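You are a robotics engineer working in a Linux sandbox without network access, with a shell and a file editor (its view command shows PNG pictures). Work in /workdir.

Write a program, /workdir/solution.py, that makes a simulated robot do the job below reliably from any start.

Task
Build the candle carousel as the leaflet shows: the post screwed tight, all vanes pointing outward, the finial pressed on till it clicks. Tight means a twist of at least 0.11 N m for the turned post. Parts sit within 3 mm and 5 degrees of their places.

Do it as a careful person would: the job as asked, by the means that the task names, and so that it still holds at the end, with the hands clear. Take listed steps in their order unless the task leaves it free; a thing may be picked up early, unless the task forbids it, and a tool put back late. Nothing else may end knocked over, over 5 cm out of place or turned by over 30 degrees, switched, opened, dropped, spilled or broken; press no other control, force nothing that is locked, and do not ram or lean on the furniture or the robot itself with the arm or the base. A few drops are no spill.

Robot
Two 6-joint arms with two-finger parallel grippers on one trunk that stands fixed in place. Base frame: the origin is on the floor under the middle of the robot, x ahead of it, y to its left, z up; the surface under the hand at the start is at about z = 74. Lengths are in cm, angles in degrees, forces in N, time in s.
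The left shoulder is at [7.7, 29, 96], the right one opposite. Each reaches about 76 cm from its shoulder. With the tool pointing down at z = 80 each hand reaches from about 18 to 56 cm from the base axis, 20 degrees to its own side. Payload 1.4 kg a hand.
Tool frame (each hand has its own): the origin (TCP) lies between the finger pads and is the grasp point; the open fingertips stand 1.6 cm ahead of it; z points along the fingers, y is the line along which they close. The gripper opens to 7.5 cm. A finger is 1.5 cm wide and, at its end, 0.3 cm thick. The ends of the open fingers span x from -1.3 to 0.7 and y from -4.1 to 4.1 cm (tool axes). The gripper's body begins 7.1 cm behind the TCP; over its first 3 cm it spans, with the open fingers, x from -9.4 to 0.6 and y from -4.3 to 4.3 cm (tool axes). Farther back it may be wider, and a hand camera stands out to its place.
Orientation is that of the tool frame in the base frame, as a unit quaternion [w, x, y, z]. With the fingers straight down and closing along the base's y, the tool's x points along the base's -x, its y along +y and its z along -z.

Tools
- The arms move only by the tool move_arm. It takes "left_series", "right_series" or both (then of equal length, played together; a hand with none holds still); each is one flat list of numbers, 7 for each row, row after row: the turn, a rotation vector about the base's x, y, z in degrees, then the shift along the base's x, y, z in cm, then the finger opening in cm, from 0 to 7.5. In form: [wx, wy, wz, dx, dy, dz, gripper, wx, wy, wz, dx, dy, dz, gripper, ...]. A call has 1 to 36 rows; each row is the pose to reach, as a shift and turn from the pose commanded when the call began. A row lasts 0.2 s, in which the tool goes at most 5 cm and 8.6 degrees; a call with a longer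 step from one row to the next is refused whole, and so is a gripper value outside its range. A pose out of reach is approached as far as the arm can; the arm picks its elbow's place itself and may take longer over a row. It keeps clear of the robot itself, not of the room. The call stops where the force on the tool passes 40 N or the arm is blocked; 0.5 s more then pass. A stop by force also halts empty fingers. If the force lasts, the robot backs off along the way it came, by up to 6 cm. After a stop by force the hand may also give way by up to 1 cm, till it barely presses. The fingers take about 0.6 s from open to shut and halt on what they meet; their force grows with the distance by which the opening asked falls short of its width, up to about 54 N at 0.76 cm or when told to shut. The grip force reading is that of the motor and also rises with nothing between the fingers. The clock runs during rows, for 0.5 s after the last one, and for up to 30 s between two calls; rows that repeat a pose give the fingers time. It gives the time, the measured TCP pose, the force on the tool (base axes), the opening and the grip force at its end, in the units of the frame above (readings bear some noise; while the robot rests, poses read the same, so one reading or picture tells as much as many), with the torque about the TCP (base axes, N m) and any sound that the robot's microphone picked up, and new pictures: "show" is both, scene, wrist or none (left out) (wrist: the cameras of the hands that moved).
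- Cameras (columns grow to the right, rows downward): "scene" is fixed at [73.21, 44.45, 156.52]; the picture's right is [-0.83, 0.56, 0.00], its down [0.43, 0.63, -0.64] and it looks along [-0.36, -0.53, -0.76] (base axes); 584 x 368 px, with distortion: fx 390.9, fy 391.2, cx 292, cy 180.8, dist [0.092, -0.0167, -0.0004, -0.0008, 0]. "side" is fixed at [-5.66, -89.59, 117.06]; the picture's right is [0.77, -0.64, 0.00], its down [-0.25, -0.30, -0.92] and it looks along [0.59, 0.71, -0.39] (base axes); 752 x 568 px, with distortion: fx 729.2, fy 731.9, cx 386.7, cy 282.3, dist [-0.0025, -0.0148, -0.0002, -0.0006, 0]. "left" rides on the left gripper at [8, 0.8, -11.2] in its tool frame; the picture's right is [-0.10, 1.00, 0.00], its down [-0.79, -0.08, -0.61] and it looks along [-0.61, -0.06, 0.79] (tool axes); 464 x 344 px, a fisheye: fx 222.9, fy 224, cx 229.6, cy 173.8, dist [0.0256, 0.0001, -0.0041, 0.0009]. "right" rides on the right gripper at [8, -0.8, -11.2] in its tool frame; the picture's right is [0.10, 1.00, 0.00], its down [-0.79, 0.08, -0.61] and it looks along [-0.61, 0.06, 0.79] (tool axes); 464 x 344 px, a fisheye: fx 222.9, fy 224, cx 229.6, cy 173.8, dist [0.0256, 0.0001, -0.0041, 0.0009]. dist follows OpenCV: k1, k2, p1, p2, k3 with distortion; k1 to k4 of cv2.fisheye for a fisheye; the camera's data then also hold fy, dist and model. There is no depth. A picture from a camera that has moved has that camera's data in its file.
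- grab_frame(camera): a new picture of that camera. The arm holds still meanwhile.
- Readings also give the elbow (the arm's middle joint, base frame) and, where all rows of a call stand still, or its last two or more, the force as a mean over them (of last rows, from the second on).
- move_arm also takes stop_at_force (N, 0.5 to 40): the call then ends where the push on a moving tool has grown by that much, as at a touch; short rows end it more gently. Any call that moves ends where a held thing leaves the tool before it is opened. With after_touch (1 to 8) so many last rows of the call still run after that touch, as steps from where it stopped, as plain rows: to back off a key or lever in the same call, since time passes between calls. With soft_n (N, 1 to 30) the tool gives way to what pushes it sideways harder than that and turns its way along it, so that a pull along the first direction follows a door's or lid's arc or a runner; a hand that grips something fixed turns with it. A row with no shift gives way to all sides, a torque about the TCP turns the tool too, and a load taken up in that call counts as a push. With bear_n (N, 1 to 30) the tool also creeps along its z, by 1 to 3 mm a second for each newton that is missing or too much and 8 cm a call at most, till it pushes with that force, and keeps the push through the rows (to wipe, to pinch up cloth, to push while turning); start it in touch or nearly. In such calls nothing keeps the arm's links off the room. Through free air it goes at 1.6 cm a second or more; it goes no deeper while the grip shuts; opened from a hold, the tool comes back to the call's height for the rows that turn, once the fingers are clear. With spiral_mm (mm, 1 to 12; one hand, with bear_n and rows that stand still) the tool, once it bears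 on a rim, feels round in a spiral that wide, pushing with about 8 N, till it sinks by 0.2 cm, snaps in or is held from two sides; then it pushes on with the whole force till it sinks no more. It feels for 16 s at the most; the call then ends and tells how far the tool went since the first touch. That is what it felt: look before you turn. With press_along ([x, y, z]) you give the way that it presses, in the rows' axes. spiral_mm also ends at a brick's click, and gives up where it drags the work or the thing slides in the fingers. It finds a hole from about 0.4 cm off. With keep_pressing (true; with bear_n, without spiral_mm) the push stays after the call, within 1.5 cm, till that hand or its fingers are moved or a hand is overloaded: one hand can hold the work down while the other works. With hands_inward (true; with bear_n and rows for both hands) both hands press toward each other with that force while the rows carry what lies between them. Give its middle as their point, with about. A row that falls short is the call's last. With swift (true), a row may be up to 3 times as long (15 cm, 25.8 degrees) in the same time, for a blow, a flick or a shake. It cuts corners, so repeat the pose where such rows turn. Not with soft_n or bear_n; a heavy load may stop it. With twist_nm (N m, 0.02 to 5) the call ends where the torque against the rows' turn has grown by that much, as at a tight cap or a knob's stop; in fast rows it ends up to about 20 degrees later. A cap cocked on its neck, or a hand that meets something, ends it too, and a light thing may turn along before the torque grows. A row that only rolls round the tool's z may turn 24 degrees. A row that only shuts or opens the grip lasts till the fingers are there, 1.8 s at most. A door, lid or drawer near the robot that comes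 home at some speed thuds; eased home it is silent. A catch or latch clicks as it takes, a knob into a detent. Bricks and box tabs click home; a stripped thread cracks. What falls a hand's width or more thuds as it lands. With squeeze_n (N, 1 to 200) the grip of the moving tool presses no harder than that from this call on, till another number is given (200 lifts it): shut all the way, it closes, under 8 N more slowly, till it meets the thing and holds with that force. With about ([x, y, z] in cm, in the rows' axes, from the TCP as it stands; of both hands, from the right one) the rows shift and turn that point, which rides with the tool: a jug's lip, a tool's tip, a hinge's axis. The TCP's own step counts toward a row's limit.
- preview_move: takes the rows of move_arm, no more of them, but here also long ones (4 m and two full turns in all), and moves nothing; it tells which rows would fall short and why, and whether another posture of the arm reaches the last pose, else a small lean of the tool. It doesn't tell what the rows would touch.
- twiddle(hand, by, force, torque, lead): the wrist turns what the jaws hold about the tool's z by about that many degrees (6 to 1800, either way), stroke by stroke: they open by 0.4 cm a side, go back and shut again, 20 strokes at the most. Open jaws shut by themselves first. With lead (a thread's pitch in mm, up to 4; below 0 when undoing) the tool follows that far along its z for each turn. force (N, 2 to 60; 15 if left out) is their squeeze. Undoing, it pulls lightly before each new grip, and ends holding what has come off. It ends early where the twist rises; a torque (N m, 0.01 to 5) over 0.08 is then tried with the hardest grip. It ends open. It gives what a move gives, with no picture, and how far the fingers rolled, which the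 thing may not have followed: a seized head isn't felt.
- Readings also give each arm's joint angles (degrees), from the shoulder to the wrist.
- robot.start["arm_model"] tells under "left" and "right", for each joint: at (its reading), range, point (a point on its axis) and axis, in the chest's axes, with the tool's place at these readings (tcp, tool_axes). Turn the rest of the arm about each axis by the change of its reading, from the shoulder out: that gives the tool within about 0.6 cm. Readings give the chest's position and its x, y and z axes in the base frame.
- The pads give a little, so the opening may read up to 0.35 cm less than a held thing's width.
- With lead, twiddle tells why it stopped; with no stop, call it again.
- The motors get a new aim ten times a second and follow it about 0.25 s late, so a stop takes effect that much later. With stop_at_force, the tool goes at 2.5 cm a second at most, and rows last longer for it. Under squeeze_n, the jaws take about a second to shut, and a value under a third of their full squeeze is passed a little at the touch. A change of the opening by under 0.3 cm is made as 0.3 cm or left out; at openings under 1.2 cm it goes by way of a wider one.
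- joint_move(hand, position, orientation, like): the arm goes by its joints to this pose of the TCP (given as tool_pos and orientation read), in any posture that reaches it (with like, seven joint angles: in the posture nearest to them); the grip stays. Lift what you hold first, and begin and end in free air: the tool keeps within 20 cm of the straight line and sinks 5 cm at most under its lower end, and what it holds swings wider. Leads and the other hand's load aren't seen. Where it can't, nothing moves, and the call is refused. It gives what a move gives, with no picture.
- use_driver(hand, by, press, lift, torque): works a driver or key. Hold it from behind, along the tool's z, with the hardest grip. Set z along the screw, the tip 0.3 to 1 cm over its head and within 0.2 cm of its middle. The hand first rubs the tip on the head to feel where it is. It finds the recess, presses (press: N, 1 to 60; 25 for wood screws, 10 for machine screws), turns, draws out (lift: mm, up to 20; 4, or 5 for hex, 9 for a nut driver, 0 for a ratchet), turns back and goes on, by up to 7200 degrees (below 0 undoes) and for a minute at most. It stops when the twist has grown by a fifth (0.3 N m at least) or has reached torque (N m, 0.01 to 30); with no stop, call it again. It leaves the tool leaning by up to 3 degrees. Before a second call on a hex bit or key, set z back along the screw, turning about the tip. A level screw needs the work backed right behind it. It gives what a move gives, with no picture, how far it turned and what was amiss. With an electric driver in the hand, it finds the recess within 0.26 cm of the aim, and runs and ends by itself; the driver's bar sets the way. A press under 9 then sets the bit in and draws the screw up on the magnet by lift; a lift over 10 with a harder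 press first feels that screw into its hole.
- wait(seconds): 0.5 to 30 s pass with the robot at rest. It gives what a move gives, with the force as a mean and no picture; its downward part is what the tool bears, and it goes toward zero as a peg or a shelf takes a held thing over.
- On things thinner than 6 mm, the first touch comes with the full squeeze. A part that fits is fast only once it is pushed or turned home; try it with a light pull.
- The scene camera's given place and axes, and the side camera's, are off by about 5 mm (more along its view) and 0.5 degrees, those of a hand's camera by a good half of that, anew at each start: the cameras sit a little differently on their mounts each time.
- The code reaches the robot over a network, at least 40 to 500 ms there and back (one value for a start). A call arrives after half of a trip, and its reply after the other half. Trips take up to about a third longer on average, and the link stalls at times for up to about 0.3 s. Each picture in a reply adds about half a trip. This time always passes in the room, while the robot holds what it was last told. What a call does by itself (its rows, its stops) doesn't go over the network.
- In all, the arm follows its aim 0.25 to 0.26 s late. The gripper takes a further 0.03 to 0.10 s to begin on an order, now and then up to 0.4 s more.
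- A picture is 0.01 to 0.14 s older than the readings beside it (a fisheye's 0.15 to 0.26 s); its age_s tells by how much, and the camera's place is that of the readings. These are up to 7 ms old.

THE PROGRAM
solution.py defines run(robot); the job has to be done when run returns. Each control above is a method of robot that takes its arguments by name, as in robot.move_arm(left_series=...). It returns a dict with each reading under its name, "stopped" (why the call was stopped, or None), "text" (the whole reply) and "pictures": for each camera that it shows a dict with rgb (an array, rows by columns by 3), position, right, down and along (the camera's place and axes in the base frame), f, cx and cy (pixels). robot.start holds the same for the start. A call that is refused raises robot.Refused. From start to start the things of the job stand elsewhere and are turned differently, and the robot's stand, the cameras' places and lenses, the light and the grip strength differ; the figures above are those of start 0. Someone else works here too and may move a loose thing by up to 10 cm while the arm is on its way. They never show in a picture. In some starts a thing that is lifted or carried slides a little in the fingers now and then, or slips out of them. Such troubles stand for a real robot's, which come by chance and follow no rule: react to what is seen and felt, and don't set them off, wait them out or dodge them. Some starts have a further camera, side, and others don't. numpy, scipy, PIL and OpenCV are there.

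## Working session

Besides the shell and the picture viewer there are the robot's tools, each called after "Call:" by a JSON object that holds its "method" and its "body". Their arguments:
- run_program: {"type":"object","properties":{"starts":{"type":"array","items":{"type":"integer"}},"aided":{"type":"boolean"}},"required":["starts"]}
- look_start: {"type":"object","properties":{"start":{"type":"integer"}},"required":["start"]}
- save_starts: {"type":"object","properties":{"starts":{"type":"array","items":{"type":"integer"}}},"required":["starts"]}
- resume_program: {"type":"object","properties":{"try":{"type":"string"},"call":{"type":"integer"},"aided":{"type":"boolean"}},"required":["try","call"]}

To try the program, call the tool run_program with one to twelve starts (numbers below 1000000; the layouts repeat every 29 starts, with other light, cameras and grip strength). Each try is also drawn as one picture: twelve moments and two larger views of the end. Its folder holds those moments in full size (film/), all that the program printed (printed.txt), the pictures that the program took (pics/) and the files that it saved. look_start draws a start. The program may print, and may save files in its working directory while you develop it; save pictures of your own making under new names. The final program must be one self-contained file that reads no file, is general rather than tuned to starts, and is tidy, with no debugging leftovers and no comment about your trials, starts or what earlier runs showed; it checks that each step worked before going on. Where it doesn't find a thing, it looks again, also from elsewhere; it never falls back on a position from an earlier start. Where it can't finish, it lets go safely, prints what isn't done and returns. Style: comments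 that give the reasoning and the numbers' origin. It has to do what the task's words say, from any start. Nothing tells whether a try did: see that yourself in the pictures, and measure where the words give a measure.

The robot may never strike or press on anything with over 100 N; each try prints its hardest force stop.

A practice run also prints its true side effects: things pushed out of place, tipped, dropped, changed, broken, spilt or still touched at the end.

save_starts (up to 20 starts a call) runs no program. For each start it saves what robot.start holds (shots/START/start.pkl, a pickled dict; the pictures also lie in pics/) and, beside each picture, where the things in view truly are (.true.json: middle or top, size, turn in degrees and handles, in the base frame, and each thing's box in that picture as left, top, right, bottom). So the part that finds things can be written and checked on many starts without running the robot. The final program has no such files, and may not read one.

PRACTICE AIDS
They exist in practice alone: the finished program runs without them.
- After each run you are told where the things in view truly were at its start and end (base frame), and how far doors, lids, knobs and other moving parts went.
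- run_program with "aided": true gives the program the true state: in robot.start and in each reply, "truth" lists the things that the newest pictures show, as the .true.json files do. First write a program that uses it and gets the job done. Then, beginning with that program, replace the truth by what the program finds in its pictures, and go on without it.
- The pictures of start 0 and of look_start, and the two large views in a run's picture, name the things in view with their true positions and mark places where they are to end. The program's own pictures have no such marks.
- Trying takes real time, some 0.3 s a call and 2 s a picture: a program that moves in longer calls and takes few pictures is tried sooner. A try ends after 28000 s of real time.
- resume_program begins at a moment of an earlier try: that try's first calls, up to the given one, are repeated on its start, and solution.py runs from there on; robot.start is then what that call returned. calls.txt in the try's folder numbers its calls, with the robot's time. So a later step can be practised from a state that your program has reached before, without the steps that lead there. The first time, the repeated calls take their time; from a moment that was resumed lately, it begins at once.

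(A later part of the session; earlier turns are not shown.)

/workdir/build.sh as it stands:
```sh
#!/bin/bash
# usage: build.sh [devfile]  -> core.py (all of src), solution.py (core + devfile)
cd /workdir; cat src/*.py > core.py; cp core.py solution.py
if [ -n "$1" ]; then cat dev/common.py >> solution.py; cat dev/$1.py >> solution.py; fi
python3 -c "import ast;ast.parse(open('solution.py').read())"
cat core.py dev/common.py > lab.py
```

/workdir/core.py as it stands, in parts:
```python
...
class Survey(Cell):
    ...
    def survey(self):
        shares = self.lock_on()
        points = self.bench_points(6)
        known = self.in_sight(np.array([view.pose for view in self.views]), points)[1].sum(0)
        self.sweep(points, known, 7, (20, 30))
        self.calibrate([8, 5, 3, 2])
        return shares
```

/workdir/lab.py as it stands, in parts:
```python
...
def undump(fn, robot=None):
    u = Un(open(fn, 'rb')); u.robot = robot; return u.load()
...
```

```bash
cd /workdir && cat src/40_shapes.py src/50_vision.py
```

```text
# ---------------------------------------------------------------------------------------------
# The parts' shapes. Their sizes were measured by fitting these models to many calibrated pictures.
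# ---------------------------------------------------------------------------------------------

SMOOTH, CREASE, RIM = range(3)      # a smooth edge shows only as an outline; a rim is a hole's


class Shape:
    """Edges to look for in pictures, convex solids, and points on the skin."""

    def __init__(self, spacing=0.3):
        self.spacing, self.edges, self.clouds = spacing, [], []

    def edge(self, points, along, face, other_face, sharp):
        self.edges.append(np.hstack(np.broadcast_arrays(points, along, face, other_face)
                                    + (np.full((len(points), 1), sharp),)))

    def ring(self, centre, radius, face, other_face, sharp):
        """A circle round z; its two faces' normals are given as (outward, upward)."""
        out = circle(1, 0, max(12, int(2 * np.pi * radius / self.spacing)), 0.5)
        self.edge(centre + radius * out, np.cross(UP, out), face[0] * out + face[1] * UP,
                  other_face[0] * out + other_face[1] * UP, sharp)
        return self

    def turned(self, *profile):
        """A body of revolution from its (radius, z) profile, bottom to top."""
        profile = np.array(profile, float)
        rise = np.diff(profile, axis=0)
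        face = unit(np.c_[rise[:, 1], -rise[:, 0]])
        for k in range(1, len(rise)):
            self.ring(profile[k, 1] * UP, profile[k, 0], face[k - 1], face[k], int(face[k - 1] @ face[k] < 0.7))
        for k in np.flatnonzero(rise[:, 1] > 0.01):
            count = max(1, int(norm(rise[k]) / self.spacing))
            for part in (np.arange(count) + 0.5) / count:
                self.edge(circle(*(profile[k] + part * rise[k]), 32), circle(*unit(rise[k]), 32),
                          circle(*face[k], 32, -0.5), circle(*face[k], 32, 0.5), SMOOTH)
            self.clouds.append(np.vstack([circle(*profile[k]), circle(*profile[k + 1])]))
        return self

    def prism(self, corners, z0, z1, T=np.eye(4)):
        """A convex outline, counter-clockwise, raised from z0 to z1 and then moved by T."""
        corners = np.c_[corners, np.zeros(len(corners))] @ T[:3, :3].T + T[:3, 3]
        up, sides = T[:3, 2], np.roll(corners, -1, 0) - corners
        faces, thick = unit(np.cross(sides, up)), z1 - z0 > 0.5
        for k, side in enumerate(sides):
            count = max(2, int(norm(side) / self.spacing))
            line = corners[k] + (np.arange(count)[:, None] + 0.5) / count * side
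            self.edge(line + z0 * up, unit(side), faces[k], -up, int(thick))
            self.edge(line + z1 * up, unit(side), faces[k], up, int(thick))
            if thick:
                heights = z0 + (np.arange(4)[:, None] + 0.5) / 4 * (z1 - z0)
                self.edge(corners[k] + heights * up, up, faces[k - 1], faces[k], CREASE)
        self.clouds.append(np.vstack([corners + z0 * up, corners + z1 * up]))
        return self

    def block(self, half_x, half_y, z0, z1, T=np.eye(4)):
        return self.prism([(-half_x, -half_y), (half_x, -half_y), (half_x, half_y), (-half_x, half_y)], z0, z1, T)

    def round_holes(self, poses, radius):
        for T in poses:
            self.ring(T[:3, 3], radius, (0, 1), (-1, 0), RIM)
        return self

    def square_holes(self, poses, half):
        for T in (poses[:, None] @ turn(Z, [0, 90, 180, 270])).reshape(-1, 4, 4):
            self.edge(moved(T, box((half,), (-half / 2, 0, half / 2), (0,))), T[:3, 1], UP, -T[:3, 0], RIM)
        return self

    def done(self):
        edges = np.vstack(self.edges)
        self.points, self.along, self.face, self.other_face = np.split(edges[:, :12], 4, axis=1)
        self.sharp = edges[:, 12].astype(int)
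        self.solids = Solids.around(*self.clouds)
        _, one_per_cell = np.unique(np.round(self.points / 0.6), axis=0, return_index=True)
        self.skin = spheres(self.points[one_per_cell])
        self.middle = (self.points.min(0) + self.points.max(0)) / 2
        self.size = norm(self.points - self.middle).max()
        return self


BASE_TOP, STUD_TOP, HUB_TOP, HUB_BOSS, POST_TIP, PEG = 1.7, 3.0, 1.8, 3.9, 16.76, 1.43
BASE_HOLES = turn(Z, 45 + 90 * np.arange(4)) @ shift(7.2, 0, BASE_TOP)
HUB_HOLES = turn(Z, 60 * np.arange(6)) @ shift(3.1, 0, HUB_TOP)
# A vane's origin is the top of its peg, its x runs along the blade, which is pitched about x.
BLADE = shift(z=0.83) @ turn(X, 31.5)
BLADE_OUTLINE = [(0.69, -0.52), (6.58, -2.07), (7.77, -1.48), (8.27, 0), (7.77, 1.48), (6.58, 2.07), (0.69, 0.52)]
# The bench's origin is the middle of its front edge. Three racks are screwed to it.
BENCH_DEPTH, BENCH_HALF_WIDTH = 66.9, 64.8
RACKS = ((shift(10.8, -28.8), 1.8, 15.0, 2.1), (shift(10.8, 28.8), 2.0, 13.5, 1.5), (shift(19.8, 28.8), 1.8, 13.5, 2.1))
VANE_RACK_HOLES = shift(10.8, -28.8 + 5.2 * (np.arange(6) - 2.5), 2.1)
SOCKET_RACK_HOLES = shift(10.8, 28.8 + 7.2 * (np.arange(4) - 1.5), 1.5)
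TAPER_RACK_SEATS = shift(19.8, 28.8 + 7.2 * (np.arange(4) - 1.5), 0.6)
# What must only be kept clear of: the leaflet on its stand, and the wall behind the bench.
FURNITURE = Solids.around([(42, -1.5, 0), (36.8, -43.7, 0), (58.2, -3, 28), (52.8, -45.6, 28), (62.5, -4, 0), (57, -46, 0)],
                          box((BENCH_DEPTH, 90), (-80, 80), (0, 90)))


def bench_shape():
    shape = Shape(0.7)
    for T, half_x, half_y, height in RACKS:
        shape.block(half_x, half_y, 0, height, T)
    front = box((0,), np.linspace(-60, 60, 100), (0,))
    shape.edge(front, np.eye(3)[Y], UP, unit([0.01, 0, -1]), SMOOTH)
    return shape.square_holes(VANE_RACK_HOLES, 0.54).round_holes(SOCKET_RACK_HOLES, 1.02).done()


SHAPES = {
    "bench": bench_shape(),
    "base": Shape(0.5).turned((0, 0), (9.5, 0), (9.5, BASE_TOP), (0, BASE_TOP))
                      .turned((0.23, BASE_TOP), (0.23, STUD_TOP), (0, STUD_TOP)).round_holes(BASE_HOLES, 0.92).done(),
    "hub": Shape().turned((0, 0), (4.2, 0), (4.2, HUB_TOP), (1.19, HUB_TOP), (1.19, HUB_BOSS), (0.38, HUB_BOSS),
                          (0.38, 4.75), (0, 4.75)).square_holes(HUB_HOLES, 0.54).done(),
    "post": Shape().turned((0, 0), (2.09, 0), (2.09, 1.42), (0.88, 3.01), (1.31, 4.93), (1.32, 11.15), (0.99, 12.33),
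                           (1.07, 13.4), (0.23, 14.17), (0.22, POST_TIP), (0, POST_TIP)).done(),
    "vane": Shape().block(0.69, 0.59, 0, 1.72).block(0.47, 0.47, -PEG, 0).prism(BLADE_OUTLINE, -0.1, 0.1, BLADE).done(),
    "socket": Shape().turned((0, 0), (0.85, 0), (0.85, 1.1), (1.8, 1.1), (1.89, 1.33), (0.88, 1.33), (0.88, 3.25),
                             (0, 3.25)).done(),
    "taper": Shape().turned((0, 0), (0.68, 0), (0.68, 5.45), (0.4, 6.2), (0, 6.2)).done(),
    "finial": Shape().turned((0, 0), (1.03, 0), (1.18, 1.97), (0.62, 3.6), (0.15, 4.2), (0, 4.2)).done(),
}
COUNTS = {"base": 1, "hub": 1, "post": 1, "vane": 6, "taper": 4, "socket": 4, "finial": 1}


class Thing:
    def __init__(self, kind, pose):
        self.kind, self.shape, self.pose = kind, SHAPES[kind], pose
        self.in_hand = None     # its pose in the tool frame while a hand holds it
        self.fitted = False     # whether it sits in its place in the carousel

    @property
    def middle(self):
        return moved(self.pose, self.shape.middle[None])[0]

    @property
    def tilt(self):
        return angle(self.pose[:3, 2], UP)

    def solids(self):
        return self.shape.solids.at(self.pose)


# ---------------------------------------------------------------------------------------------
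# Seeing: the shapes' edges are laid over the hand cameras' pictures and shifted till they fit.
# ---------------------------------------------------------------------------------------------

# How far a camera may be from where the calibrated arm puts it, in degrees and cm.
CAMERA_DOUBT = np.array([0.15, 0.15, 0.15, 0.08, 0.08, 0.08])
# How far a thing may be from where it is thought to be: tilts, turn, shifts in x, y, z.
STANDING, LYING = np.array([0.3, 0.3, 8, 0.5, 0.5, 0.02]), np.array([6, 6, 8, 0.5, 0.5, 0.3])
# In a grip the pads settle one shift and two turns (tool axes); the rest can slide.
GRIPPED = np.array([0.7, 5, 0.7, 0.25, 0.03, 0.25])


class View:
    """One picture of a hand camera, with the state of the robot when it was taken."""

    def __init__(self, picture, arm, other_arm):
        self.image = cv2.GaussianBlur(np.ascontiguousarray(picture["rgb"][..., :3]), (0, 0), 0.6)
        self.focal = np.array([picture["f"], picture.get("fy", picture["f"])])
        self.centre, self.dist = np.array([picture["cx"], picture["cy"]]), np.array(picture["dist"], float)
        self.arm, self.read, self.play, self.gap = arm, arm.read.copy(), arm.play.copy(), arm.gap
        self.slip = np.zeros(6)
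        self.place()
        robot = Solids.join([arm.solids(camera=False), other_arm.solids(), TRUNK])
        self.robot = robot.at(inverse(arm.pose @ arm.camera))

    def place(self):
        self.model = self.arm.camera_for(self.read, self.play, self.arm.errors)
        self.pose = self.model @ motion(self.slip)

    def project(self, P):
        """Pixels for points in the camera's frame (OpenCV's fisheye model)."""
        r = np.hypot(P[..., 0], P[..., 1]) + 1e-9
        t = np.arctan2(r, P[..., 2])
        t2, k = np.minimum(t * t, 2.5), self.dist
        bend = t * (1 + t2 * (k[0] + t2 * (k[1] + t2 * (k[2] + t2 * k[3]))))
        return P[..., :2] * (bend / r)[..., None] * self.focal + self.centre

    def framed(self, P, uv):
        """Whether points lie in the picture and in the lens' sharp circle, 66 degrees round."""
        size = np.array(self.image.shape[1::-1])
        return ((uv > 4) & (uv < size - 5)).all(-1) & (P[..., 2] > 0.4 * norm(P))

    def sample(self, uv):
        """Colours at pixels (rows, columns, 2)."""
        uv = uv.astype(np.float32)
        return cv2.remap(self.image, uv[..., 0], uv[..., 1], cv2.INTER_LINEAR,
                         borderMode=cv2.BORDER_REPLICATE).astype(np.float32)

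    def colours(self, points):
        """The colours at points of the room, and whether each is in the picture, clear of the robot."""
        P = moved(inverse(self.pose), points)
        uv = self.project(P)
        seen = self.framed(P, uv)
        seen[seen] = ~self.robot.hide(P[seen], np.zeros(3))
        pixel = np.where(seen[:, None], uv + 0.5, 0).astype(int)
        return self.image[pixel[:, 1], pixel[:, 0]].astype(np.float32), seen

    def outline(self, thing, scene):
        """The thing's visible edges: their points (camera frame), pixels, outward normals, and
        which of them lie on its outline."""
        shape, A = thing.shape, inverse(self.pose) @ thing.pose
        sight = unit(inverse(A)[:3, 3] - shape.points)
        a, b = (sight * shape.face).sum(1), (sight * shape.other_face).sum(1)
        outer = (a * b < 0) & (shape.sharp != RIM)
        k = np.flatnonzero(outer | ((shape.sharp == CREASE) & (a > 0.1) & (b > 0.1)) | ((shape.sharp == RIM) & (a > 0.3)))
        P = moved(A, shape.points[k] + 0.04 * sight[k])
        uv = self.project(P)
        keep = self.framed(P, uv)
        keep[keep] = ~self.robot.hide(P[keep], np.zeros(3))
        keep[keep] = ~scene.hide(moved(self.pose, P[keep]), self.pose[:3, 3])
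        k, P, uv = k[keep], P[keep], uv[keep]
        along = unit(self.project(P + 0.02 * shape.along[k] @ A[:3, :3].T) - uv)
        normal = np.c_[along[:, 1], -along[:, 0]]
        outward = self.project(P + 0.02 * unit(shape.face[k] + shape.other_face[k]) @ A[:3, :3].T) - uv
        return P, uv, normal * np.where((normal * outward).sum(1) < 0, -1, 1)[:, None], outer[k]

    def edges(self, uv, normal, outer, reach):
        """How far along each normal the picture's edge lies, and how clear it is (0 to 1).

        Beyond 3 pixels the nearest edge is often a wrong one, so the outline is first shifted as a
        whole to where it meets most."""
        steps = np.arange(-reach - 2, reach + 3)
        line = uv[:, None] + normal[:, None] * steps[:, None]
        aside = 0.8 * np.c_[normal[:, 1], -normal[:, 0]][:, None]
        a, b = self.sample(line + aside), self.sample(line - aside)
        colour = (a + b) / 2
        step = norm(colour[:, 2:] - colour[:, :-2])
        clear = np.maximum(step - norm(a - b)[:, 1:-1] - 3, 0)[:, 1:-1]
        clear = clear / (clear + 10) * ~(outer[:, None] & is_mat(colour[:, :-4]) & is_mat(colour[:, 1:-3]))
        steps, rows, expected = steps[2:-2], np.arange(len(uv)), np.zeros(len(uv))
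        if reach > 3:
            moves = np.stack(grid(steps, steps), -1)
            moves = moves[norm(moves) <= reach]
            met = clear[rows, np.rint(moves @ normal.T).astype(int) + reach].mean(1)
            expected = normal @ moves[np.argmax(met * (1 - 0.25 * (norm(moves) / reach) ** 2))]
        peak = (step[:, 1:-1] >= step[:, :-2]) & (step[:, 1:-1] >= step[:, 2:])
        score = clear * peak * np.exp(-0.5 * ((steps - expected[:, None]) / min(2.0, reach / 2)) ** 2)
        k = score.argmax(1)
        before, at, after = step[rows, k], step[rows, k + 1], step[rows, k + 2]
        offset = steps[k] + np.clip(0.5 * (before - after) / np.minimum(before - 2 * at + after, -1e-6), -0.5, 0.5)
        agrees = 1 / (1 + ((offset - expected) / min(2.0, reach / 2.5)) ** 2) ** 2
        return offset, (clear * peak)[rows, k], agrees

    def slopes(self, P, normal):
        """Pixels along the normals for each cm that the points move (camera frame)."""
        uv = self.project(P)
        return np.stack([((self.project(P + 1e-3 * e) - uv) * normal).sum(1) * 1e3 for e in np.eye(3)], 1)


def is_mat(rgb):
    """The bench's mat is blue and all the parts are warm; this holds in shade and under a colour cast."""
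    return rgb[..., 2] - rgb[..., 0] > 0.06 * (rgb[..., 2] + rgb[..., 0] + 15)


def twist_slopes(F, points, slopes):
    """How the edges move for a small motion() in the frame F."""
    local = slopes @ F[:3, :3]
    return np.c_[np.radians(np.cross(moved(inverse(F), points), local)), local]


def support(views, thing, scene):
    """The share of a thing's visible edges that the pictures bear out, and how many there are."""
    found = total = 0
    for view in views:
        _, uv, normal, outer = view.outline(thing, scene)
        if len(uv):
            offset, clear, _ = view.edges(uv, normal, outer, 2)
            weight = np.where(outer, 1.0, 0.4)      # a crease shows only in a favourable light
            found += (weight * np.minimum(clear * 2.5, 1) * np.exp(-0.5 * (offset / 0.9) ** 2)).sum()
            total += weight.sum()
    return found / max(total, 1e-9), total


def adjust(views, doubts, things, reaches, landmarks=(), beliefs=None, camera_doubt=CAMERA_DOUBT):
    """Fit the poses of the things in doubts, and the cameras' own, to the pictures' edges.

    doubts gives each such thing's six spreads; landmarks count as known; things may hide others.
    With beliefs, {arm: (mean, information)}, the arms' errors are fitted too. Each of the reaches
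    is one round's search range in pixels."""
    free, arms = list(doubts), list(beliefs or ())
    first = 6 * (len(views) + len(free))
    holder = {view.arm.held: k for k, view in enumerate(views) if view.arm.held is not None}
    start = {t: t.in_hand if t in holder else t.pose for t in free}
    pivot = {t: np.eye(4) if t in holder else shift(*t.middle) for t in free}
    state = np.zeros((len(free), 6))

    def place():
        for view in views:
            view.place()
        for t, x in zip(free, state):
            setattr(t, "in_hand" if t in holder else "pose", pivot[t] @ motion(x) @ inverse(pivot[t]) @ start[t])
        for t, k in holder.items():
            t.pose = views[k].pose @ inverse(views[k].arm.camera) @ t.in_hand

    place()
    for reach in reaches:
        H = np.zeros((first + 30 * len(arms),) * 2)
        g = np.zeros(len(H))
        scene = Solids.join(t.solids() for t in things)
        for k, view in enumerate(views):
            own = 6 * k + np.arange(6)
            if view.arm in arms:
                nudged = view.arm.camera_for(view.read, view.play, view.arm.errors + 1e-3 * np.eye(30))
                chain = numbers(inverse(view.model) @ nudged).T * 1e3
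            for t in free + list(landmarks):
                if angle(t.middle - view.pose[:3, 3], view.pose[:3, 2]) > 75 and t.shape.size < 6:
                    continue
                P, uv, normal, outer = view.outline(t, scene)
                if len(P) < 6:
                    continue
                offset, clear, agrees = view.edges(uv, normal, outer, reach)
                # Half a pixel of noise; neighbours along an edge err alike, so many count as 80.
                weight = clear * agrees * min(1, 80 / len(P)) / 0.5 ** 2
                points, slopes = moved(view.pose, P), view.slopes(P, normal) @ view.pose[:3, :3].T
                blocks = [(own, -twist_slopes(view.pose, points, slopes))]
                if view.arm in arms:
                    blocks.append((first + 30 * arms.index(view.arm) + np.arange(30), blocks[0][1] @ chain))
                if t in holder:
                    blocks.append((6 * holder[t] + np.arange(6), twist_slopes(views[holder[t]].pose, points, slopes)))
                if t in doubts:
                    F = t.pose @ inverse(t.in_hand) if t in holder else shift(*t.middle)
                    blocks.append((6 * (len(views) + free.index(t)) + np.arange(6), twist_slopes(F, points, slopes)))
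                index, J = np.concatenate([b[0] for b in blocks]), np.hstack([b[1] for b in blocks])
                np.add.at(H, np.ix_(index, index), J.T @ (J * weight[:, None]))
                np.add.at(g, index, J.T @ (weight * offset))
        now = np.concatenate([view.slip for view in views] + list(state))
        firm = np.concatenate([camera_doubt] * len(views) + [doubts[t] for t in free]) ** -2.0
        firm /= 1 + (now ** 2 * firm) / 16      # a belief that proves far off is given up by degrees
        H[np.arange(first), np.arange(first)] += firm
        g[:first] -= firm * now
        for k, arm in enumerate(arms):
            part = slice(first + 30 * k, first + 30 * k + 30)
            H[part, part] += beliefs[arm][1]
            g[part] -= beliefs[arm][1] @ (arm.errors - beliefs[arm][0])
        step = np.linalg.solve(H, g)
        for k, view in enumerate(views):
            view.slip = view.slip + step[6 * k:6 * k + 6]
        state += step[6 * len(views):first].reshape(-1, 6)
        for k, arm in enumerate(arms):
            arm.errors = arm.errors + step[first + 30 * k:first + 30 * k + 30]
        place()


def seat_from_fingers(views):
    """How the camera sits on its hand, from the outline of the dark fingers in its pictures.

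    Returns a belief about the arm's errors, as a mean and an information matrix."""
    outer = [(0.63, 0.17, 1.51), (0.63, 0.67, -1.27), (0.63, 2.13, -4.8)]
    inner = [(-0.69, 0, 1.51), (-1.84, 0, 0.23), (-4.03, 0, -3.2)]
    lines = [(*pair, 10, (0, 1, 0)) for pair in zip(outer, outer[1:])] + [((0.56, 0.05, 1.51), (0.56, 0.2, 1.51), 3, UP)]
    lines += [(*pair, 9, (-1, 0, 0)) for pair in zip(inner, inner[1:])]
    model = np.array([(np.add(a, part * np.subtract(b, a)), unit(np.subtract(b, a)), out)
                      for a, b, count, out in lines for part in (np.arange(count) + 0.5) / count])
    seat, prior = np.zeros(6), np.diag(ERROR_SPREAD[SEAT] ** -2.0)
    for reach in (18, 18, 18, 18, 8, 8, 8, 4, 4, 4):
        H, g = prior.copy(), -prior @ seat
        for view in views:
            edge = model + np.array([[0, view.gap / 2, 0], [0, 0, 0], [0, 0, 0]])
            edge = np.vstack([edge, edge * [1, -1, 1]])
            A = inverse(view.arm.mount @ motion(seat))
            P = moved(A, edge[:, 0])
            uv = view.project(P)
            along, out = (view.project(P + 0.02 * edge[:, k] @ A[:3, :3].T) - uv for k in (1, 2))
            normal = unit(np.c_[along[:, 1], -along[:, 0]])
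            normal *= np.sign((normal * out).sum(1))[:, None]
            steps, rows = np.arange(-reach, reach + 1), np.arange(len(P))
            colour = view.sample(uv[:, None] + normal[:, None] * np.arange(-reach - 4, reach + 5)[:, None])
            light, tinted = colour.max(2), np.ptp(colour, axis=2) > 14
            rise = light[:, 2:] - light[:, :-2]
            fits = (rise[:, 3:-3] >= np.maximum(rise[:, 2:-4], rise[:, 4:-2])) & ~tinted[:, :-8] & tinted[:, 8:]
            score = (fits & (light[:, :-8] < 100)) * np.clip(rise[:, 3:-3], 0, 40) * np.exp(-(steps / reach) ** 2 * 1.5)
            k = score.argmax(1)
            before, at, after = rise[rows, k + 2], rise[rows, k + 3], rise[rows, k + 4]
            offset = steps[k] + np.clip(0.5 * (before - after) / np.minimum(before - 2 * at + after, -1e-6), -0.5, 0.5)
            weight = (score.max(1) > 0) * np.clip((at - 8) / 15, 0, 1) / (1 + (offset * 3 / reach) ** 2) ** 2
            weight /= 0.3 ** 2 * len(views)
            J = -twist_slopes(np.eye(4), P, view.slopes(P, normal))
            H += J.T @ (J * weight[:, None])
            g += J.T @ (weight * offset)
        seat += np.linalg.solve(H, g)
    mean, information = USUAL_ERRORS.copy(), np.diag(ERROR_SPREAD ** -2.0)
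    mean[SEAT], information[SEAT, SEAT] = seat, H
    return mean, information
```

```bash
cd /workdir && cat src/60_cell.py src/70_survey.py dev/common.py dev/survey.py; ls runs/010_start0 runs/010_start0/*/ | head -60; cat runs/010_start0/calls.txt | cut -c1-200
```

```text
# ---------------------------------------------------------------------------------------------
# The work cell: moving the arms among the things, and taking pictures of them.
# ---------------------------------------------------------------------------------------------

SWEEP = np.array([0.75, 0.7, 0.6, 0.42, 0.3, 0.2])  # cm that the hand sweeps for each joint's degree
REST = np.array([-8.0, -5, 95, 72, 90, 0])          # joints with the hand raised, out to its own side
BERTH = 1.6                                         # cm kept from everything on the way


class Cell:
    def __init__(self, robot):
        self.robot = robot
        self.arms = [Arm(name, robot.start) for name in SIDES]
        self.bench, self.parts = None, []
        self.clutter = Solids.around()      # what was seen but is none of the parts
        self.random = np.random.default_rng(0)
        self.lens = View(robot.start["pictures"]["left"], *self.arms)

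    def other(self, arm):
        return self.arms[arm is self.arms[0]]

    def things(self):
        return [self.bench] + self.parts

    def obstacles(self, arm=None, but=()):
        """All that the arm could touch, the other arm included, less the things named."""
        solids = [TRUNK, self.clutter] + [t.solids() for t in self.parts if t not in but and not (arm and arm.held is t)]
        if self.bench is None:      # till the bench is found, keep high and near
            solids.append(Solids.around(box((15, 100), (-90, 90), (70, 85)), box((56, 100), (-90, 90), (70, 104))))
        else:
            solids += [FURNITURE.at(self.bench.pose)] + [self.bench.solids()] * (self.bench not in but)
        return Solids.join(solids + ([self.other(arm).solids()] if arm else []))

    @staticmethod
    def load(arm):
        return None if arm.held is None else carried(arm.held.in_hand, arm.held.shape.skin)

    @staticmethod
    def room(arm, joints, scene, gap=None, load=None):
        """How far the arm, at each of these joint angles, stays from the scene, the bench top and itself."""
        balls = arm.spheres(joints, gap, load)
        F = arm.frames(joints)
        hand = moved(F[-1], np.array([(8, 0, -11.2), (0, 0, 0), (-4.4, 0, -7)]))
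        upper, fore = moved(inverse(F[1]), hand), moved(inverse(F[2]), hand)
        to_upper = norm(upper - np.clip(upper, 0, [0, 0, UPPER_ARM])).min(-1) - 10
        to_fore = norm(fore - np.clip(fore, [0, 0, FOREARM[2]], FOREARM)).min(-1) - 7
        return np.min([scene.clearance(balls), (balls[..., 2] - balls[..., 3]).min(-1) - TABLE, to_upper, to_fore], 0)

    # ----- moving -----

    def note(self, reply):
        for arm in self.arms:
            arm.take(reply)
            if arm.held is not None:
                arm.held.pose = arm.pose @ arm.held.in_hand
        return reply

    def send(self, arm, aims, **options):
        """Play these aims. A stop by force, by a block or by a slip leaves the aim where the arm is."""
        aims = arm.rows(aims)
        for at in range(0, len(aims), ROWS):
            reply = self.note(self.robot.move_arm(**arm.series(aims[at:at + ROWS]), **options))
            arm.aim = aims[at:at + ROWS][-1]
            if reply["stopped"]:
                arm.aim, arm.astray = arm.read.copy(), True
                raise Failed(f"the {arm.name} arm was stopped: {reply['stopped']}")
        return reply

    def follow(self, arm, path, learn=True, **options):
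        """Go through these true joint angles, one for each row."""
        before = arm.joints
        aims, way, run = arm.aims_for(path)
        reply = self.send(arm, np.vstack([aims, aims[-1]]), **options)
        # The gears' play is taken up in the way that a joint last truly moved.
        arm.play = np.where(run > 0.8, way, np.clip(arm.play + (arm.joints - before) / 0.12, -1, 1))
        miss = path[-1] - arm.joints
        if learn:       # friction and sag change with the posture, so the leads are kept up to date
            miss = np.clip(miss, -0.6, 0.6) * (run > 0.8)
            arm.lead += miss * np.where(np.array([[-1], [1]]) == way, 0.4, 0.15)
        self.note(reply)
        return reply

    def glide(self, arm, T, step=0.5, **options):
        """Take the tool straight to the pose T."""
        way = numbers(inverse(arm.pose) @ T)
        path = arm.solve(between(arm.pose, T, max(2, int(np.ceil(max(norm(way[3:]), norm(way[:3]) / 5) / step)))))
        if spare_range(path).min() < -5:
            raise Failed(f"the {arm.name} arm can't reach that far")
        return self.follow(arm, path, **options)

    def trim(self, arm, T, point=np.zeros(3), within=(0.6, 0.6, 1.0, 0.06, 0.06, 0.1), tries=4):
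        """Bring a point of the tool to where it is at the tool pose T, within the given turns and
        shifts (base axes). A joint that moves lands about 0.14 degrees off, so each try uses those
        few joints that promise the least error."""
        for attempt in range(tries + 1):
            now = moved(arm.pose, point[None])[0]
            error = np.r_[numbers(T @ inverse(arm.pose))[:3], moved(T, point[None])[0] - now] / within
            if np.abs(error).max() < 1 or attempt == tries:
                return np.abs(error).max()
            points, axes = joint_axes(arm.side, arm.joints)
            J = np.c_[axes, np.radians(np.cross(axes, now - points))].T / np.array(within)[:, None]
            choices = []
            for used in np.stack(grid(*[(False, True)] * 6), -1)[1:]:
                step = np.zeros(6)
                step[used] = np.linalg.lstsq(J[:, used], error, rcond=None)[0]
                stuck = np.maximum(0.25 - np.abs(step), 0)      # a short step may not break away at all
                choices.append((norm(error - J @ step) ** 2 + (used * (0.14 ** 2 + stuck ** 2) * (J * J).sum(0)).sum(), step))
            step = min(choices, key=lambda choice: choice[0])[1]
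            self.follow(arm, arm.joints + np.outer([0.1, 0.55, 1], step), learn=False)

    def route(self, arm, goal, scene):
        """Joint angles, row by row, on a free way to the goal; None if there is none."""
        start, load = arm.joints, self.load(arm)
        ends = np.array([start, goal])
        end_room = self.room(arm, ends, scene, load=load) - 0.1

        def leg(a, b):
            q = a + np.linspace(0, 1, int(np.abs(b - a) @ SWEEP / 1.5) + 2)[:, None] * (b - a)
            room = self.room(arm, q, scene, load=load)
            need = np.minimum((end_room + 0.12 * np.abs(q[:, None] - ends) @ SWEEP).min(1), BERTH)
            return (q, room) if (room >= need).all() else None

        T = arm.frames(ends)[-1]
        vias = [arm.solve(shift(z=z) @ T @ shift(z=-back)) for z, back in ((4, 0), (9, 0), (15, 0), (0, 5), (6, 7))]
        vias += [ends - [0, lift, 0, 0, 0, 0] for lift in (10, 22, 35)]
        nodes, legs = ends, {}
        for extra in (np.zeros((0, 6)), np.vstack(vias + [REST]), 60, 150):
            if np.isscalar(extra):
                extra = np.vstack(vias)[self.random.integers(2 * len(vias), size=extra)] + self.random.normal(0, 16, (extra, 6))
            extra = extra[spare_range(extra) > 0]
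            if len(extra):
                nodes = np.vstack([nodes, extra[self.room(arm, extra, scene, load=load) > BERTH]])
            cost = cdist(nodes * SWEEP, nodes * SWEEP) + 3
            for _ in range(40):
                for pair in (pair for pair, found in legs.items() if found is None):
                    cost[pair] = 0
                came_from, chain = dijkstra(cost, indices=0, return_predecessors=True)[1], [1]
                while chain[0] > 0:
                    chain.insert(0, came_from[chain[0]])
                if chain[0] < 0:
                    break
                for pair in zip(chain, chain[1:]):
                    if pair not in legs:
                        legs[pair] = leg(*nodes[list(pair)])
                    if legs[pair] is None:
                        break
                else:
                    return self.paced(*(np.concatenate([legs[p][k] for p in zip(chain, chain[1:])]) for k in (0, 1)), load)
        return None

    @staticmethod
    def paced(q, room, load):
        """Rows along a way: the lagging joints cut corners, so they are short where room is scarce."""
        gone = np.r_[0, np.cumsum(np.abs(np.diff(q, axis=0)) @ SWEEP + 1e-9)]
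        stride = np.minimum(0.8 + 2.0 * np.maximum(ndimage.minimum_filter1d(room, 7), 0), 7 if load is None else 5)
        stride = np.minimum(stride, np.minimum(2 + gone, 0.8 + 0.6 * (gone[-1] - gone)))
        rows = np.r_[0, np.cumsum(np.diff(gone) / stride[1:])]
        at = np.linspace(0, rows[-1], int(rows[-1]) + 2)[1:]
        return np.stack([np.interp(at, rows, angles) for angles in q.T], -1)

    def travel(self, arm, goal, but=()):
        """Go to these joint angles by a free way. Tells whether there was one."""
        path = self.route(arm, goal, self.obstacles(arm, but))
        if path is None:
            return False
        self.follow(arm, path)
        if np.abs(arm.joints - goal) @ SWEEP > 6:
            arm.astray = True
            raise Failed(f"the {arm.name} arm fell short of its goal")
        return True

    def rest(self, arm):
        if np.abs(arm.joints - REST) @ SWEEP > 5 and not self.travel(arm, REST):
            raise Failed(f"the {arm.name} arm has no free way back")

    # ----- looking -----

    def snap(self, arm):
        picture = self.robot.grab_frame(camera=arm.name)["pictures"][arm.name]
        return View(picture, arm, self.other(arm))

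    def in_sight(self, cameras, points):
        """For camera poses and points: whether each lies in the part of the picture that the hand
        leaves free, and what the look tells of its place, as an information matrix."""
        P = moved(inverse(cameras), points)
        uv = self.lens.project(P)
        across, down = np.moveaxis((uv - self.lens.centre) / self.lens.focal, -1, 0)
        free = self.lens.framed(P, uv) & ((down < -0.15) | (np.abs(across) > 0.62 + 0.7 * down))
        ray = points - cameras[:, None, :3, 3]
        tells = (np.eye(3) - unit(ray)[..., None] * unit(ray)[..., None, :]) / (norm(ray)[..., None, None] / 20) ** 2
        return free, tells * free[..., None, None]

    def viewpoint(self, arm, points, known, distance, unhidden=None):
        """Move the arm's camera to where it adds most to what is known of the points.

        known holds an information matrix for each point and is brought up to date. With unhidden,
        solids, a point counts only where these leave it in sight."""
        count, draw = 4000, self.random.uniform
        targets = points[self.random.integers(len(points), size=count)]
        away = turn(Z, draw(0, 360, count)) @ turn(Y, draw(5, 78, count))
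        cameras = (shift(*targets.T) @ away @ shift(z=draw(*distance, count)) @ turn(X, 180) @ turn(Z, draw(0, 360, count))
                   @ turn(X, -draw(12, 32, count)) @ turn(Y, draw(-22, 22, count)))
        joints = arm.solve(cameras @ inverse(arm.camera))
        good = np.flatnonzero(spare_range(joints) > 0)[:400]
        scene = self.obstacles(arm)
        good = good[self.room(arm, joints[good], scene, load=self.load(arm)) > 2.5] if len(good) else good
        if not len(good):
            return False
        tells = self.in_sight(cameras[good], points)[1]
        if unhidden is not None:
            tells *= np.array([~unhidden.hide(points, eye) for eye in cameras[good, :3, 3]])[..., None, None]
        floor = known + 0.02 * np.eye(3)
        gain = (np.linalg.slogdet(floor + tells)[1] - np.linalg.slogdet(floor)[1]).sum(1)
        worth = gain * (1 - 0.0012 * np.abs(joints[good] - arm.joints) @ SWEEP)
        for k in np.argsort(-worth)[:5]:
            if gain[k] > 0 and self.travel(arm, joints[good[k]]):
                known += tells[k]
                return True
        return False


# ---------------------------------------------------------------------------------------------
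# The survey: find the bench, calibrate the arms on it, then find the parts.
# ---------------------------------------------------------------------------------------------

def find_bench(views):
    """The bench's pose to a cm or two, from its racks against the mat, in uncalibrated pictures."""
    xs, ys = np.arange(5, 80, 0.5), np.arange(-80, 80, 0.5)
    px, py = np.meshgrid(np.arange(-3, 26, 0.5), np.arange(-48, 48, 0.5), indexing="ij")
    outside = np.min([np.maximum(np.abs(px - T[0, 3]) - half_x, np.abs(py - T[1, 3]) - half_y)
                      for T, half_x, half_y, _ in RACKS], 0)
    wood, mat = (outside < 0) | (px < -1), ((outside > 1) & (outside < 4)) | ((px > 1.5) & (px < 4))
    pattern = (wood / wood.sum() - mat / mat.sum()).astype(np.float32)
    total = 0
    for view in views:
        rgb, seen = view.colours(box(xs, ys, (TABLE + 1,)))
        plan = (seen * np.where(is_mat(rgb), -1, 1)).reshape(len(xs), len(ys)).astype(np.float32)
        total = total + cv2.dilate(cv2.matchTemplate(plan, pattern, cv2.TM_CCORR), np.ones((5, 5)))
    i, j = np.unravel_index(np.argmax(cv2.GaussianBlur(total, (0, 0), 2)), total.shape)
    return shift(xs[i] - px[0, 0], ys[j] - py[0, 0], TABLE)


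def swing_onto(view, bench):
    """Turn an uncalibrated camera, by up to 8 degrees each way, till the racks' outline has mat outside it."""
    P, uv, normal, outer = view.outline(bench, bench.solids())
    if outer.sum() < 20:
        return
    P, normal = P[outer], normal[outer]
    # The bench's front edge is the one outline that has its mat on the inside.
    sign = np.where(moved(inverse(bench.pose) @ view.pose, P)[:, 0] < 1, -1, 1)
    across = 4 * unit(view.slopes(P, normal)) * (sign * norm(P) / view.focal[0])[:, None]
    mat = cv2.GaussianBlur(is_mat(view.image.astype(np.float32)).astype(np.float32), (0, 0), 2)
    turns = np.stack(grid(np.arange(-7, 7.1), np.arange(-7, 7.1), np.arange(-8, 8.1, 2), 0, 0, 0), -1)
    sides = []
    for side in (P + across, P - across):
        uv = view.project(moved(motion(-turns), side[::2])).astype(np.float32)
        sides.append(cv2.remap(mat, uv[..., 0], uv[..., 1], cv2.INTER_NEAREST, borderMode=cv2.BORDER_REPLICATE))
    view.slip = turns[np.argmax((sides[0] - sides[1]).mean(1) - 0.001 * (turns ** 2).sum(1))]
    view.place()


class Survey(Cell):
    def calibrate(self, reaches, camera_doubt=CAMERA_DOUBT):
        doubts = {self.bench: np.array([1e-3, 1e-3, 2, 3, 3, 1e-3])}
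        doubts.update({t: STANDING if t.tilt < 1 else LYING for t in self.parts})
        adjust(self.views, doubts, self.things(), reaches, beliefs=self.beliefs, camera_doubt=camera_doubt)

    def sweep(self, points, known, count, distance):
        for _ in range(count):
            for arm in self.arms:
                if self.viewpoint(arm, points, known, distance):
                    self.views.append(self.snap(arm))

    def lock_on(self):
        """Find the bench and calibrate both arms on its racks."""
        for arm in self.arms:
            self.rest(arm)
        self.views = [View(self.robot.start["pictures"][arm.name], Arm(arm.name, self.robot.start), self.other(arm))
                      for arm in self.arms][:0]
        points = box(np.arange(30, 56, 6), np.arange(-54, 55, 6), (TABLE,))
        known = np.zeros((len(points), 3, 3))
        for _ in range(3):
            self.bench = None
            self.sweep(points, known, 4, (24, 32))
            self.beliefs = {arm: seat_from_fingers([v for v in self.views if v.arm is arm]) for arm in self.arms}
            for view in self.views:
                view.arm.errors, view.slip = self.beliefs[view.arm][0].copy(), np.zeros(6)
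                view.place()
            self.bench = Thing("bench", find_bench(self.views))
            for view in self.views:
                swing_onto(view, self.bench)
            for turn_doubt, reach in ((3, 8), (1.5, 6), (0.8, 5), (0.4, 4)):
                self.calibrate([reach] * 2, CAMERA_DOUBT * turn_doubt / CAMERA_DOUBT[0])
            for view in self.views:     # one that locked on wrongly starts afresh from the common fit
                view.slip = np.zeros(6)
            self.calibrate([8, 5, 3, 2])
            shares = [support([v for v in self.views if v.arm is arm], self.bench, self.bench.solids())[0] for arm in self.arms]
            if min(shares) > 0.45:
                return shares
        raise Failed("the bench with its racks was not found")

    def bench_points(self, spacing, z=1.0):
        """Points over the bench that an arm can reach."""
        points = moved(self.bench.pose, box(np.arange(0, 58, spacing), np.arange(-63, 64, spacing), (z,)))
        near = cdist(points[:, :2], [(6, 30), (6, -30)]).min(1) < 76
        return points[near & (FURNITURE.at(self.bench.pose).clearance(spheres(points)[:, None]) > 0)]

    def survey(self):
        shares = self.lock_on()
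        points = self.bench_points(6)
        known = self.in_sight(np.array([view.pose for view in self.views]), points)[1].sum(0)
        self.sweep(points, known, 7, (20, 30))
        self.calibrate([8, 5, 3, 2])
        return shares


import pickle, time, sys, os
np.set_printoptions(precision=2, suppress=True, linewidth=170)
class Tap:
    def __init__(s, robot): s.r, s.start, s.n, s.Refused, s.log, s.truth = robot, robot.start, 0, robot.Refused, [], robot.start.get('truth')
    def __getattr__(s, k):
        f = getattr(s.r, k)
        def g(**kw):
            r = f(**kw); s.n += 1; s.truth = r.get('truth') or s.truth
            s.log.append((s.n, k, {a: b for a, b in kw.items() if 'series' not in a}, {a: b for a, b in r.items() if a not in ('pictures', 'truth')}))
            return r
        return g
class Pk(pickle.Pickler):
    def persistent_id(s, o):
        if isinstance(o, Tap): return 'robot'
        if isinstance(o, Shape): return 'S' + [k for k, v in SHAPES.items() if v is o][0]
        if isinstance(o, type) and o.__name__ in ('Arm', 'View', 'Thing', 'Solids', 'Survey', 'Job', 'Hands', 'Cell', 'Grasps') : return 'C' + o.__name__
class Un(pickle.Unpickler):
    robot = None
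    def persistent_load(s, k): return s.robot if k == 'robot' else SHAPES[k[1:]] if k[0] == 'S' else globals()[k[1:]]
def dump(o, fn):
    with open(fn, 'wb') as f: Pk(f).dump(o)
def undump(fn, robot=None):
    u = Un(open(fn, 'rb')); u.robot = robot; return u.load()
def overlay(view, things, z=2, col=(0, 255, 0)):
    im = cv2.resize(view.image, None, fx=z, fy=z, interpolation=cv2.INTER_CUBIC); im = (255 * (im / 255.) ** .8).astype(np.uint8)
    scene = Solids.join(t.solids() for t in things)
    for t in things:
        for p in view.outline(t, scene)[1]: cv2.circle(im, (int((p[0] + .5) * z * 16 - 8), int((p[1] + .5) * z * 16 - 8)), 14, col, -1, cv2.LINE_AA, 4)
    return im
def sheet(ims, cols, fn='/workdir/v/a.png'):
    ims = list(ims)
    while len(ims) % cols: ims.append(ims[0] * 0)
    cv2.imwrite(fn, np.vstack([np.hstack(ims[j:j + cols]) for j in range(0, len(ims), cols)])[..., ::-1])
def run(robot):
    robot=Tap(robot); c=Survey(robot); t0=time.time()
    try:
        print(c.survey(), c.bench.pose[:2,3], len(c.views), [round(support([v],c.bench,c.bench.solids())[0],2) for v in c.views if 0])
    except Failed as e: print('FAILED',e,[a.joints for a in c.arms])
    print('t',round(time.time()-t0),round(time.process_time()),robot.n)
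    c.calls=robot.n; dump(c,'survey.pkl')
runs/010_start0:
calls.txt
film
film.png
pics
printed.txt
solution.py
survey.pkl

runs/010_start0/film/:
00_0s.png
01_0s.png
02_6s.png
03_6s.png
04_6s.png
05_14s.png
06_14s.png
07_22s.png
08_22s.png
09_22s.png
10_26s.png
11_26s.png

runs/010_start0/pics/:
000_left.json
000_left.png
000_right.json
000_right.png
000_scene.json
000_scene.png
000_side.json
000_side.png
005_left.json
005_left.png
008_right.json
008_right.png
010_left.json
010_left.png
013_right.json
013_right.png
1 3.1 s move_arm
2 5.8 s move_arm
3 9.4 s move_arm
4 9.6 s grab_frame
5 14.5 s move_arm
6 14.7 s grab_frame
7 18.6 s move_arm
8 18.8 s grab_frame
9 22.3 s move_arm
10 22.5 s grab_frame
11 26.2 s move_arm
```

```bash
cd /workdir && python3 - <<'E'
import re
s=open('dev/survey.py').read()
s=s.replace("c.calls=robot.n; dump","c.calls=robot.n; c.log=robot.log; dump")
open('dev/survey.py','w').write(s)
s=open('dev/common.py').read()
s=s.replace("{a: b for a, b in kw.items() if 'series' not in a}","kw")
open('dev/common.py','w').write(s)
E
./build.sh survey; cat runs/010_start0/printed.txt
```

```text
FAILED the left arm fell short of its goal [array([-46.41,  22.87,  93.08,  65.94,  58.14,  -4.96]), array([ 31.27,   6.07, 115.19,  46.27, 105.74,  32.7 ])]
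t 15 1 11
```

Call:
{"method": "run_program", "body": {"starts": [0], "aided": true}}

```text
start 0: the program ran to its end; ended at 25 s after 11 calls; force stops 1, the hardest at 40 N; side effects: none; picture: runs/011_start0/film.png
truly, at the start (base frame, cm): round carousel base middle [52.4, -12.8, 75.5], turned -4.0 degrees; brass candle socket middle [62.7, 5.5, 75.6], turned 167.0 degrees; small red taper middle [45.4, 28.8, 78.0], turned -90.0 degrees; brass candle socket middle [30.1, -2.5, 75.6], turned 57.0 degrees; small red taper middle [45.4, 21.6, 78.0], turned -90.0 degrees; brass candle socket middle [40.7, 13.4, 75.6], turned -101.0 degrees; small red taper middle [45.4, 14.4, 78.0], turned -90.0 degrees; brass candle socket middle [30.1, -10.2, 75.6], turned 79.0 degrees; small red taper middle [45.4, 7.2, 78.0], turned -90.0 degrees; vane hub middle [53.3, -29.1, 76.4], turned -92.0 degrees; wooden vane middle [34.6, -17.0, 75.3], turned 81.0 degrees; wooden vane middle [33.6, -53.1, 75.8], turned -33.0 degrees; wooden vane middle [45.7, -45.8, 75.3], turned 100.0 degrees; wooden vane middle [29.6, -32.0, 75.3], turned -76.0 degrees; wooden vane middle [58.4, -42.2, 75.3], turned -62.0 degrees; wooden vane middle [54.3, -58.1, 75.3], turned 164.0 degrees
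truly, at the end (base frame, cm): round carousel base middle [52.4, -12.8, 75.5], turned -4.0 degrees; brass candle socket middle [62.7, 5.5, 75.6], turned 167.0 degrees; small red taper middle [45.4, 28.8, 78.0], turned -90.0 degrees; brass candle socket middle [30.1, -2.5, 75.6], turned 57.0 degrees; small red taper middle [45.4, 21.6, 78.0], turned -90.0 degrees; brass candle socket middle [40.7, 13.4, 75.6], turned -101.0 degrees; small red taper middle [45.4, 14.4, 78.0], turned -90.0 degrees; brass candle socket middle [30.1, -10.2, 75.6], turned 79.0 degrees; small red taper middle [45.4, 7.2, 78.0], turned -90.0 degrees; vane hub middle [53.3, -29.1, 76.4], turned -92.0 degrees; wooden vane middle [34.6, -17.0, 75.3], turned 81.0 degrees; wooden vane middle [33.6, -53.1, 75.8], turned -33.0 degrees; wooden vane middle [45.7, -45.8, 75.3], turned 100.0 degrees; wooden vane middle [29.6, -32.0, 75.3], turned -76.0 degrees; wooden vane middle [58.4, -42.2, 75.3], turned -62.0 degrees; wooden vane middle [54.3, -58.1, 75.3], turned 164.0 degrees
FAILED the left arm was stopped: stopped in row 10 (left hand): the force on the tool passed its limit at 40 N (the readings are from after the stop); the commanded pose is now the measured one [array([-45.48,  23.09,  93.34,  64.36,  61.58,  -2.5 ]), array([ 31.27,   6.12, 115.2 ,  46.42, 105.63,  32.86])]
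t 17 1 11
```

View /workdir/runs/011_start0/film.png

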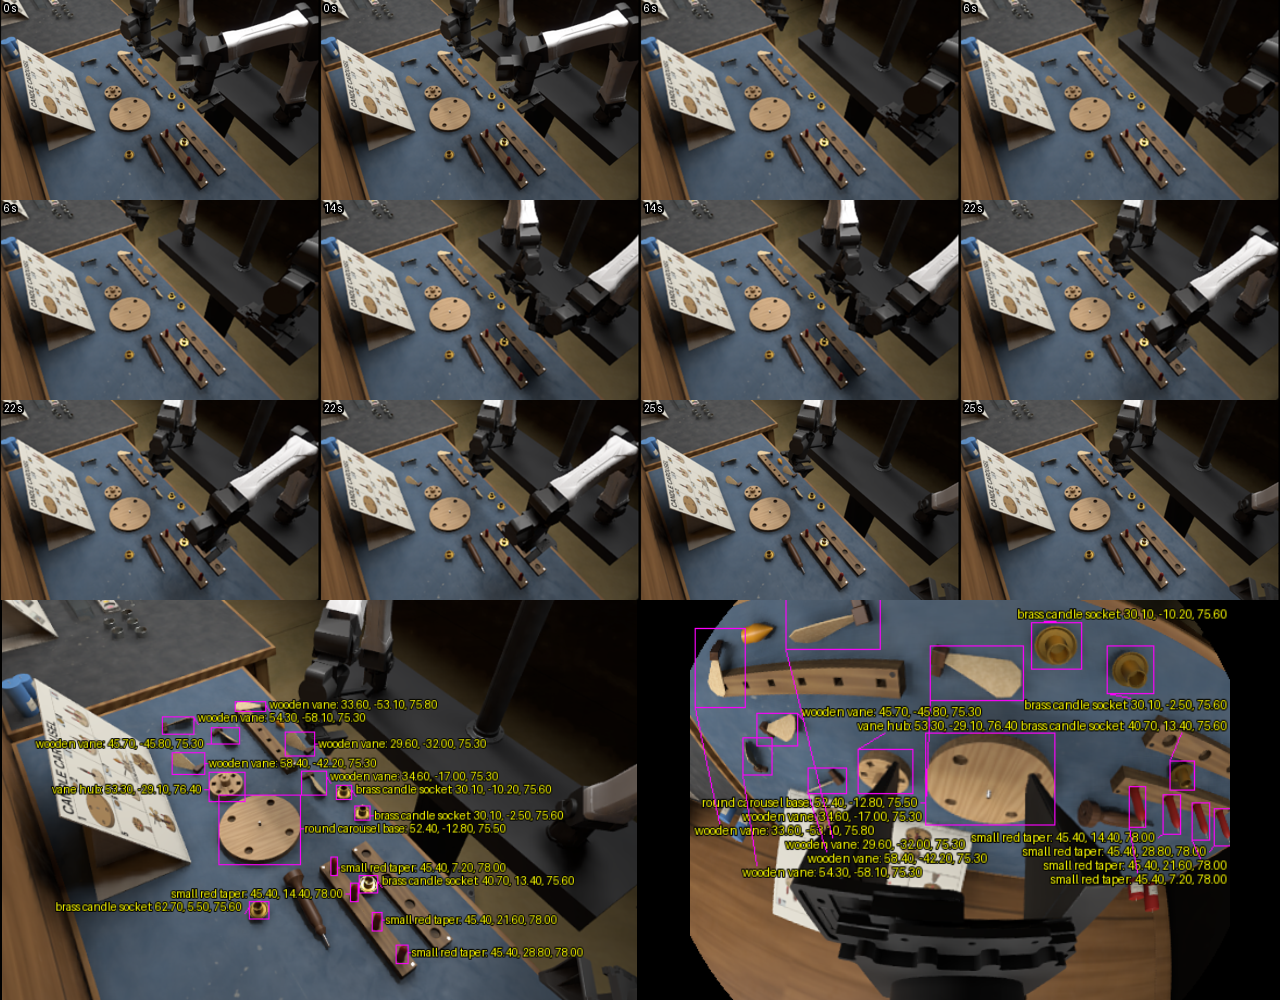

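```bash
cd /workdir && python3 - <<'E'
from lab import *
c=undump('runs/011_start0/survey.pkl')
for n,k,kw,r in c.log:
    if k=='move_arm':
        nm='left' if 'left_series' in kw else 'right'
        print(n,nm,len(kw[nm+'_series'])//7,r['stopped'],r[nm+'_joint angles'],r[nm+'_ft_force'],r[nm+'_tool_pos'])
print(r['text'])
print(np.array(kw[nm+'_series']).reshape(-1,7))
E
```

```text
1 left 12 None [-8.2, -5.6, 0.0, 94.8, 71.7, 89.9, 0.0] [5.5, -0.7, 4.6] [33.31, 33.89, 104.48]
2 right 10 None [-8.1, -5.8, 0.0, 95.0, 72.0, 90.6, -0.1] [0.6, 1.5, -4.5] [33.03, -34.03, 104.42]
3 left 14 None [2.0, -3.9, 0.0, 130.0, 39.5, 46.1, -32.3] [0.1, 1.5, 3.7] [30.81, 19.29, 91.46]
5 right 20 None [58.3, 21.6, 0.0, 96.8, 39.8, 112.0, 61.5] [0.2, -1.8, 3.1] [30.89, 5.35, 90.85]
7 left 15 None [5.8, 21.5, 0.0, 93.9, 61.6, 80.4, 11.5] [-9.1, 1.4, -2.7] [38.8, 23.03, 91.62]
9 right 13 None [31.1, 5.9, 0.0, 115.0, 46.3, 105.5, 32.7] [3.9, 4.0, 1.2] [33.28, -16.06, 90.55]
11 left 13 stopped in row 10 (left hand): the force on the tool passed its limit at 40 N (the readings are from after the stop); the commanded pose is now the measured one [-45.3, 23.0, 0.0, 93.0, 64.5, 61.6, -2.4] [-0.6, -0.4, -0.4] [34.25, 47.57, 92.85]
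time: 25.3
left_tool_pos: [34.25, 47.57, 92.85]
left_orientation: [0.095, -0.356, 0.902, -0.226]
left_ft_force: [-0.6, -0.4, -0.4]
left_moment: [-0.03, -0.1, -0.05]
left_finger_gap: 7.5
left_grasp_force: 0.0
left_joint angles: [-45.3, 23.0, 0.0, 93.0, 64.5, 61.6, -2.4]
left_elbow: [14.69, 38.8, 120.31]
right_tool_pos: [33.24, -16.08, 90.52]
right_orientation: [0.164, 0.029, 0.984, -0.056]
right_ft_force: [-1.0, 0.9, -0.5]
right_moment: [-0.01, -0.02, 0.01]
right_finger_gap: 7.5
right_grasp_force: 0.0
right_joint angles: [31.1, 5.9, 0.0, 115.0, 46.4, 105.5, 32.8]
right_elbow: [9.98, -27.59, 122.29]
left joints allow a turn about the tool's z of: [120.0, -120.0]
the left forearm leant on something, up to 11 N
chest position: [-0.03, 0.01, 96.01]
chest axes: [[1.0, 0.0001, 0.0], [-0.0001, 1.0, 0.0], [0.0, 0.0, 1.0]]
stops so far: 1, the hardest at 40 N
stopped in row 10 (left hand): the force on the tool passed its limit at 40 N (the readings are from after the stop); the commanded pose is now the measured one
[[ -3.94   0.37   3.05   0.39   2.53   0.09   7.5 ]
 [ -6.5    0.15   8.16   0.59   6.05   0.23   7.5 ]
 [ -9.05  -0.46  13.3    0.44   9.57   0.38   7.5 ]
 [-11.56  -1.48  18.46  -0.06  13.06   0.55   7.5 ]
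 [-13.98  -2.9   23.64  -0.92  16.48   0.75   7.5 ]
 [-16.26  -4.72  28.82  -2.12  19.81   0.96   7.5 ]
 [-18.37  -6.92  34.01  -3.65  23.     1.2    7.5 ]
 [-20.06  -9.2   38.62  -5.29  25.71   1.42   7.5 ]
 [-20.94 -10.62  41.24  -6.33  27.19   1.56   7.5 ]
 [-21.4  -11.46  42.71  -6.95  28.     1.64   7.5 ]
 [-21.62 -11.87  43.43  -7.27  28.38   1.67   7.5 ]
 [-21.79 -12.24  44.04  -7.53  28.71   1.71   7.5 ]
 [-21.79 -12.24  44.04  -7.53  28.71   1.71   7.5 ]]
```

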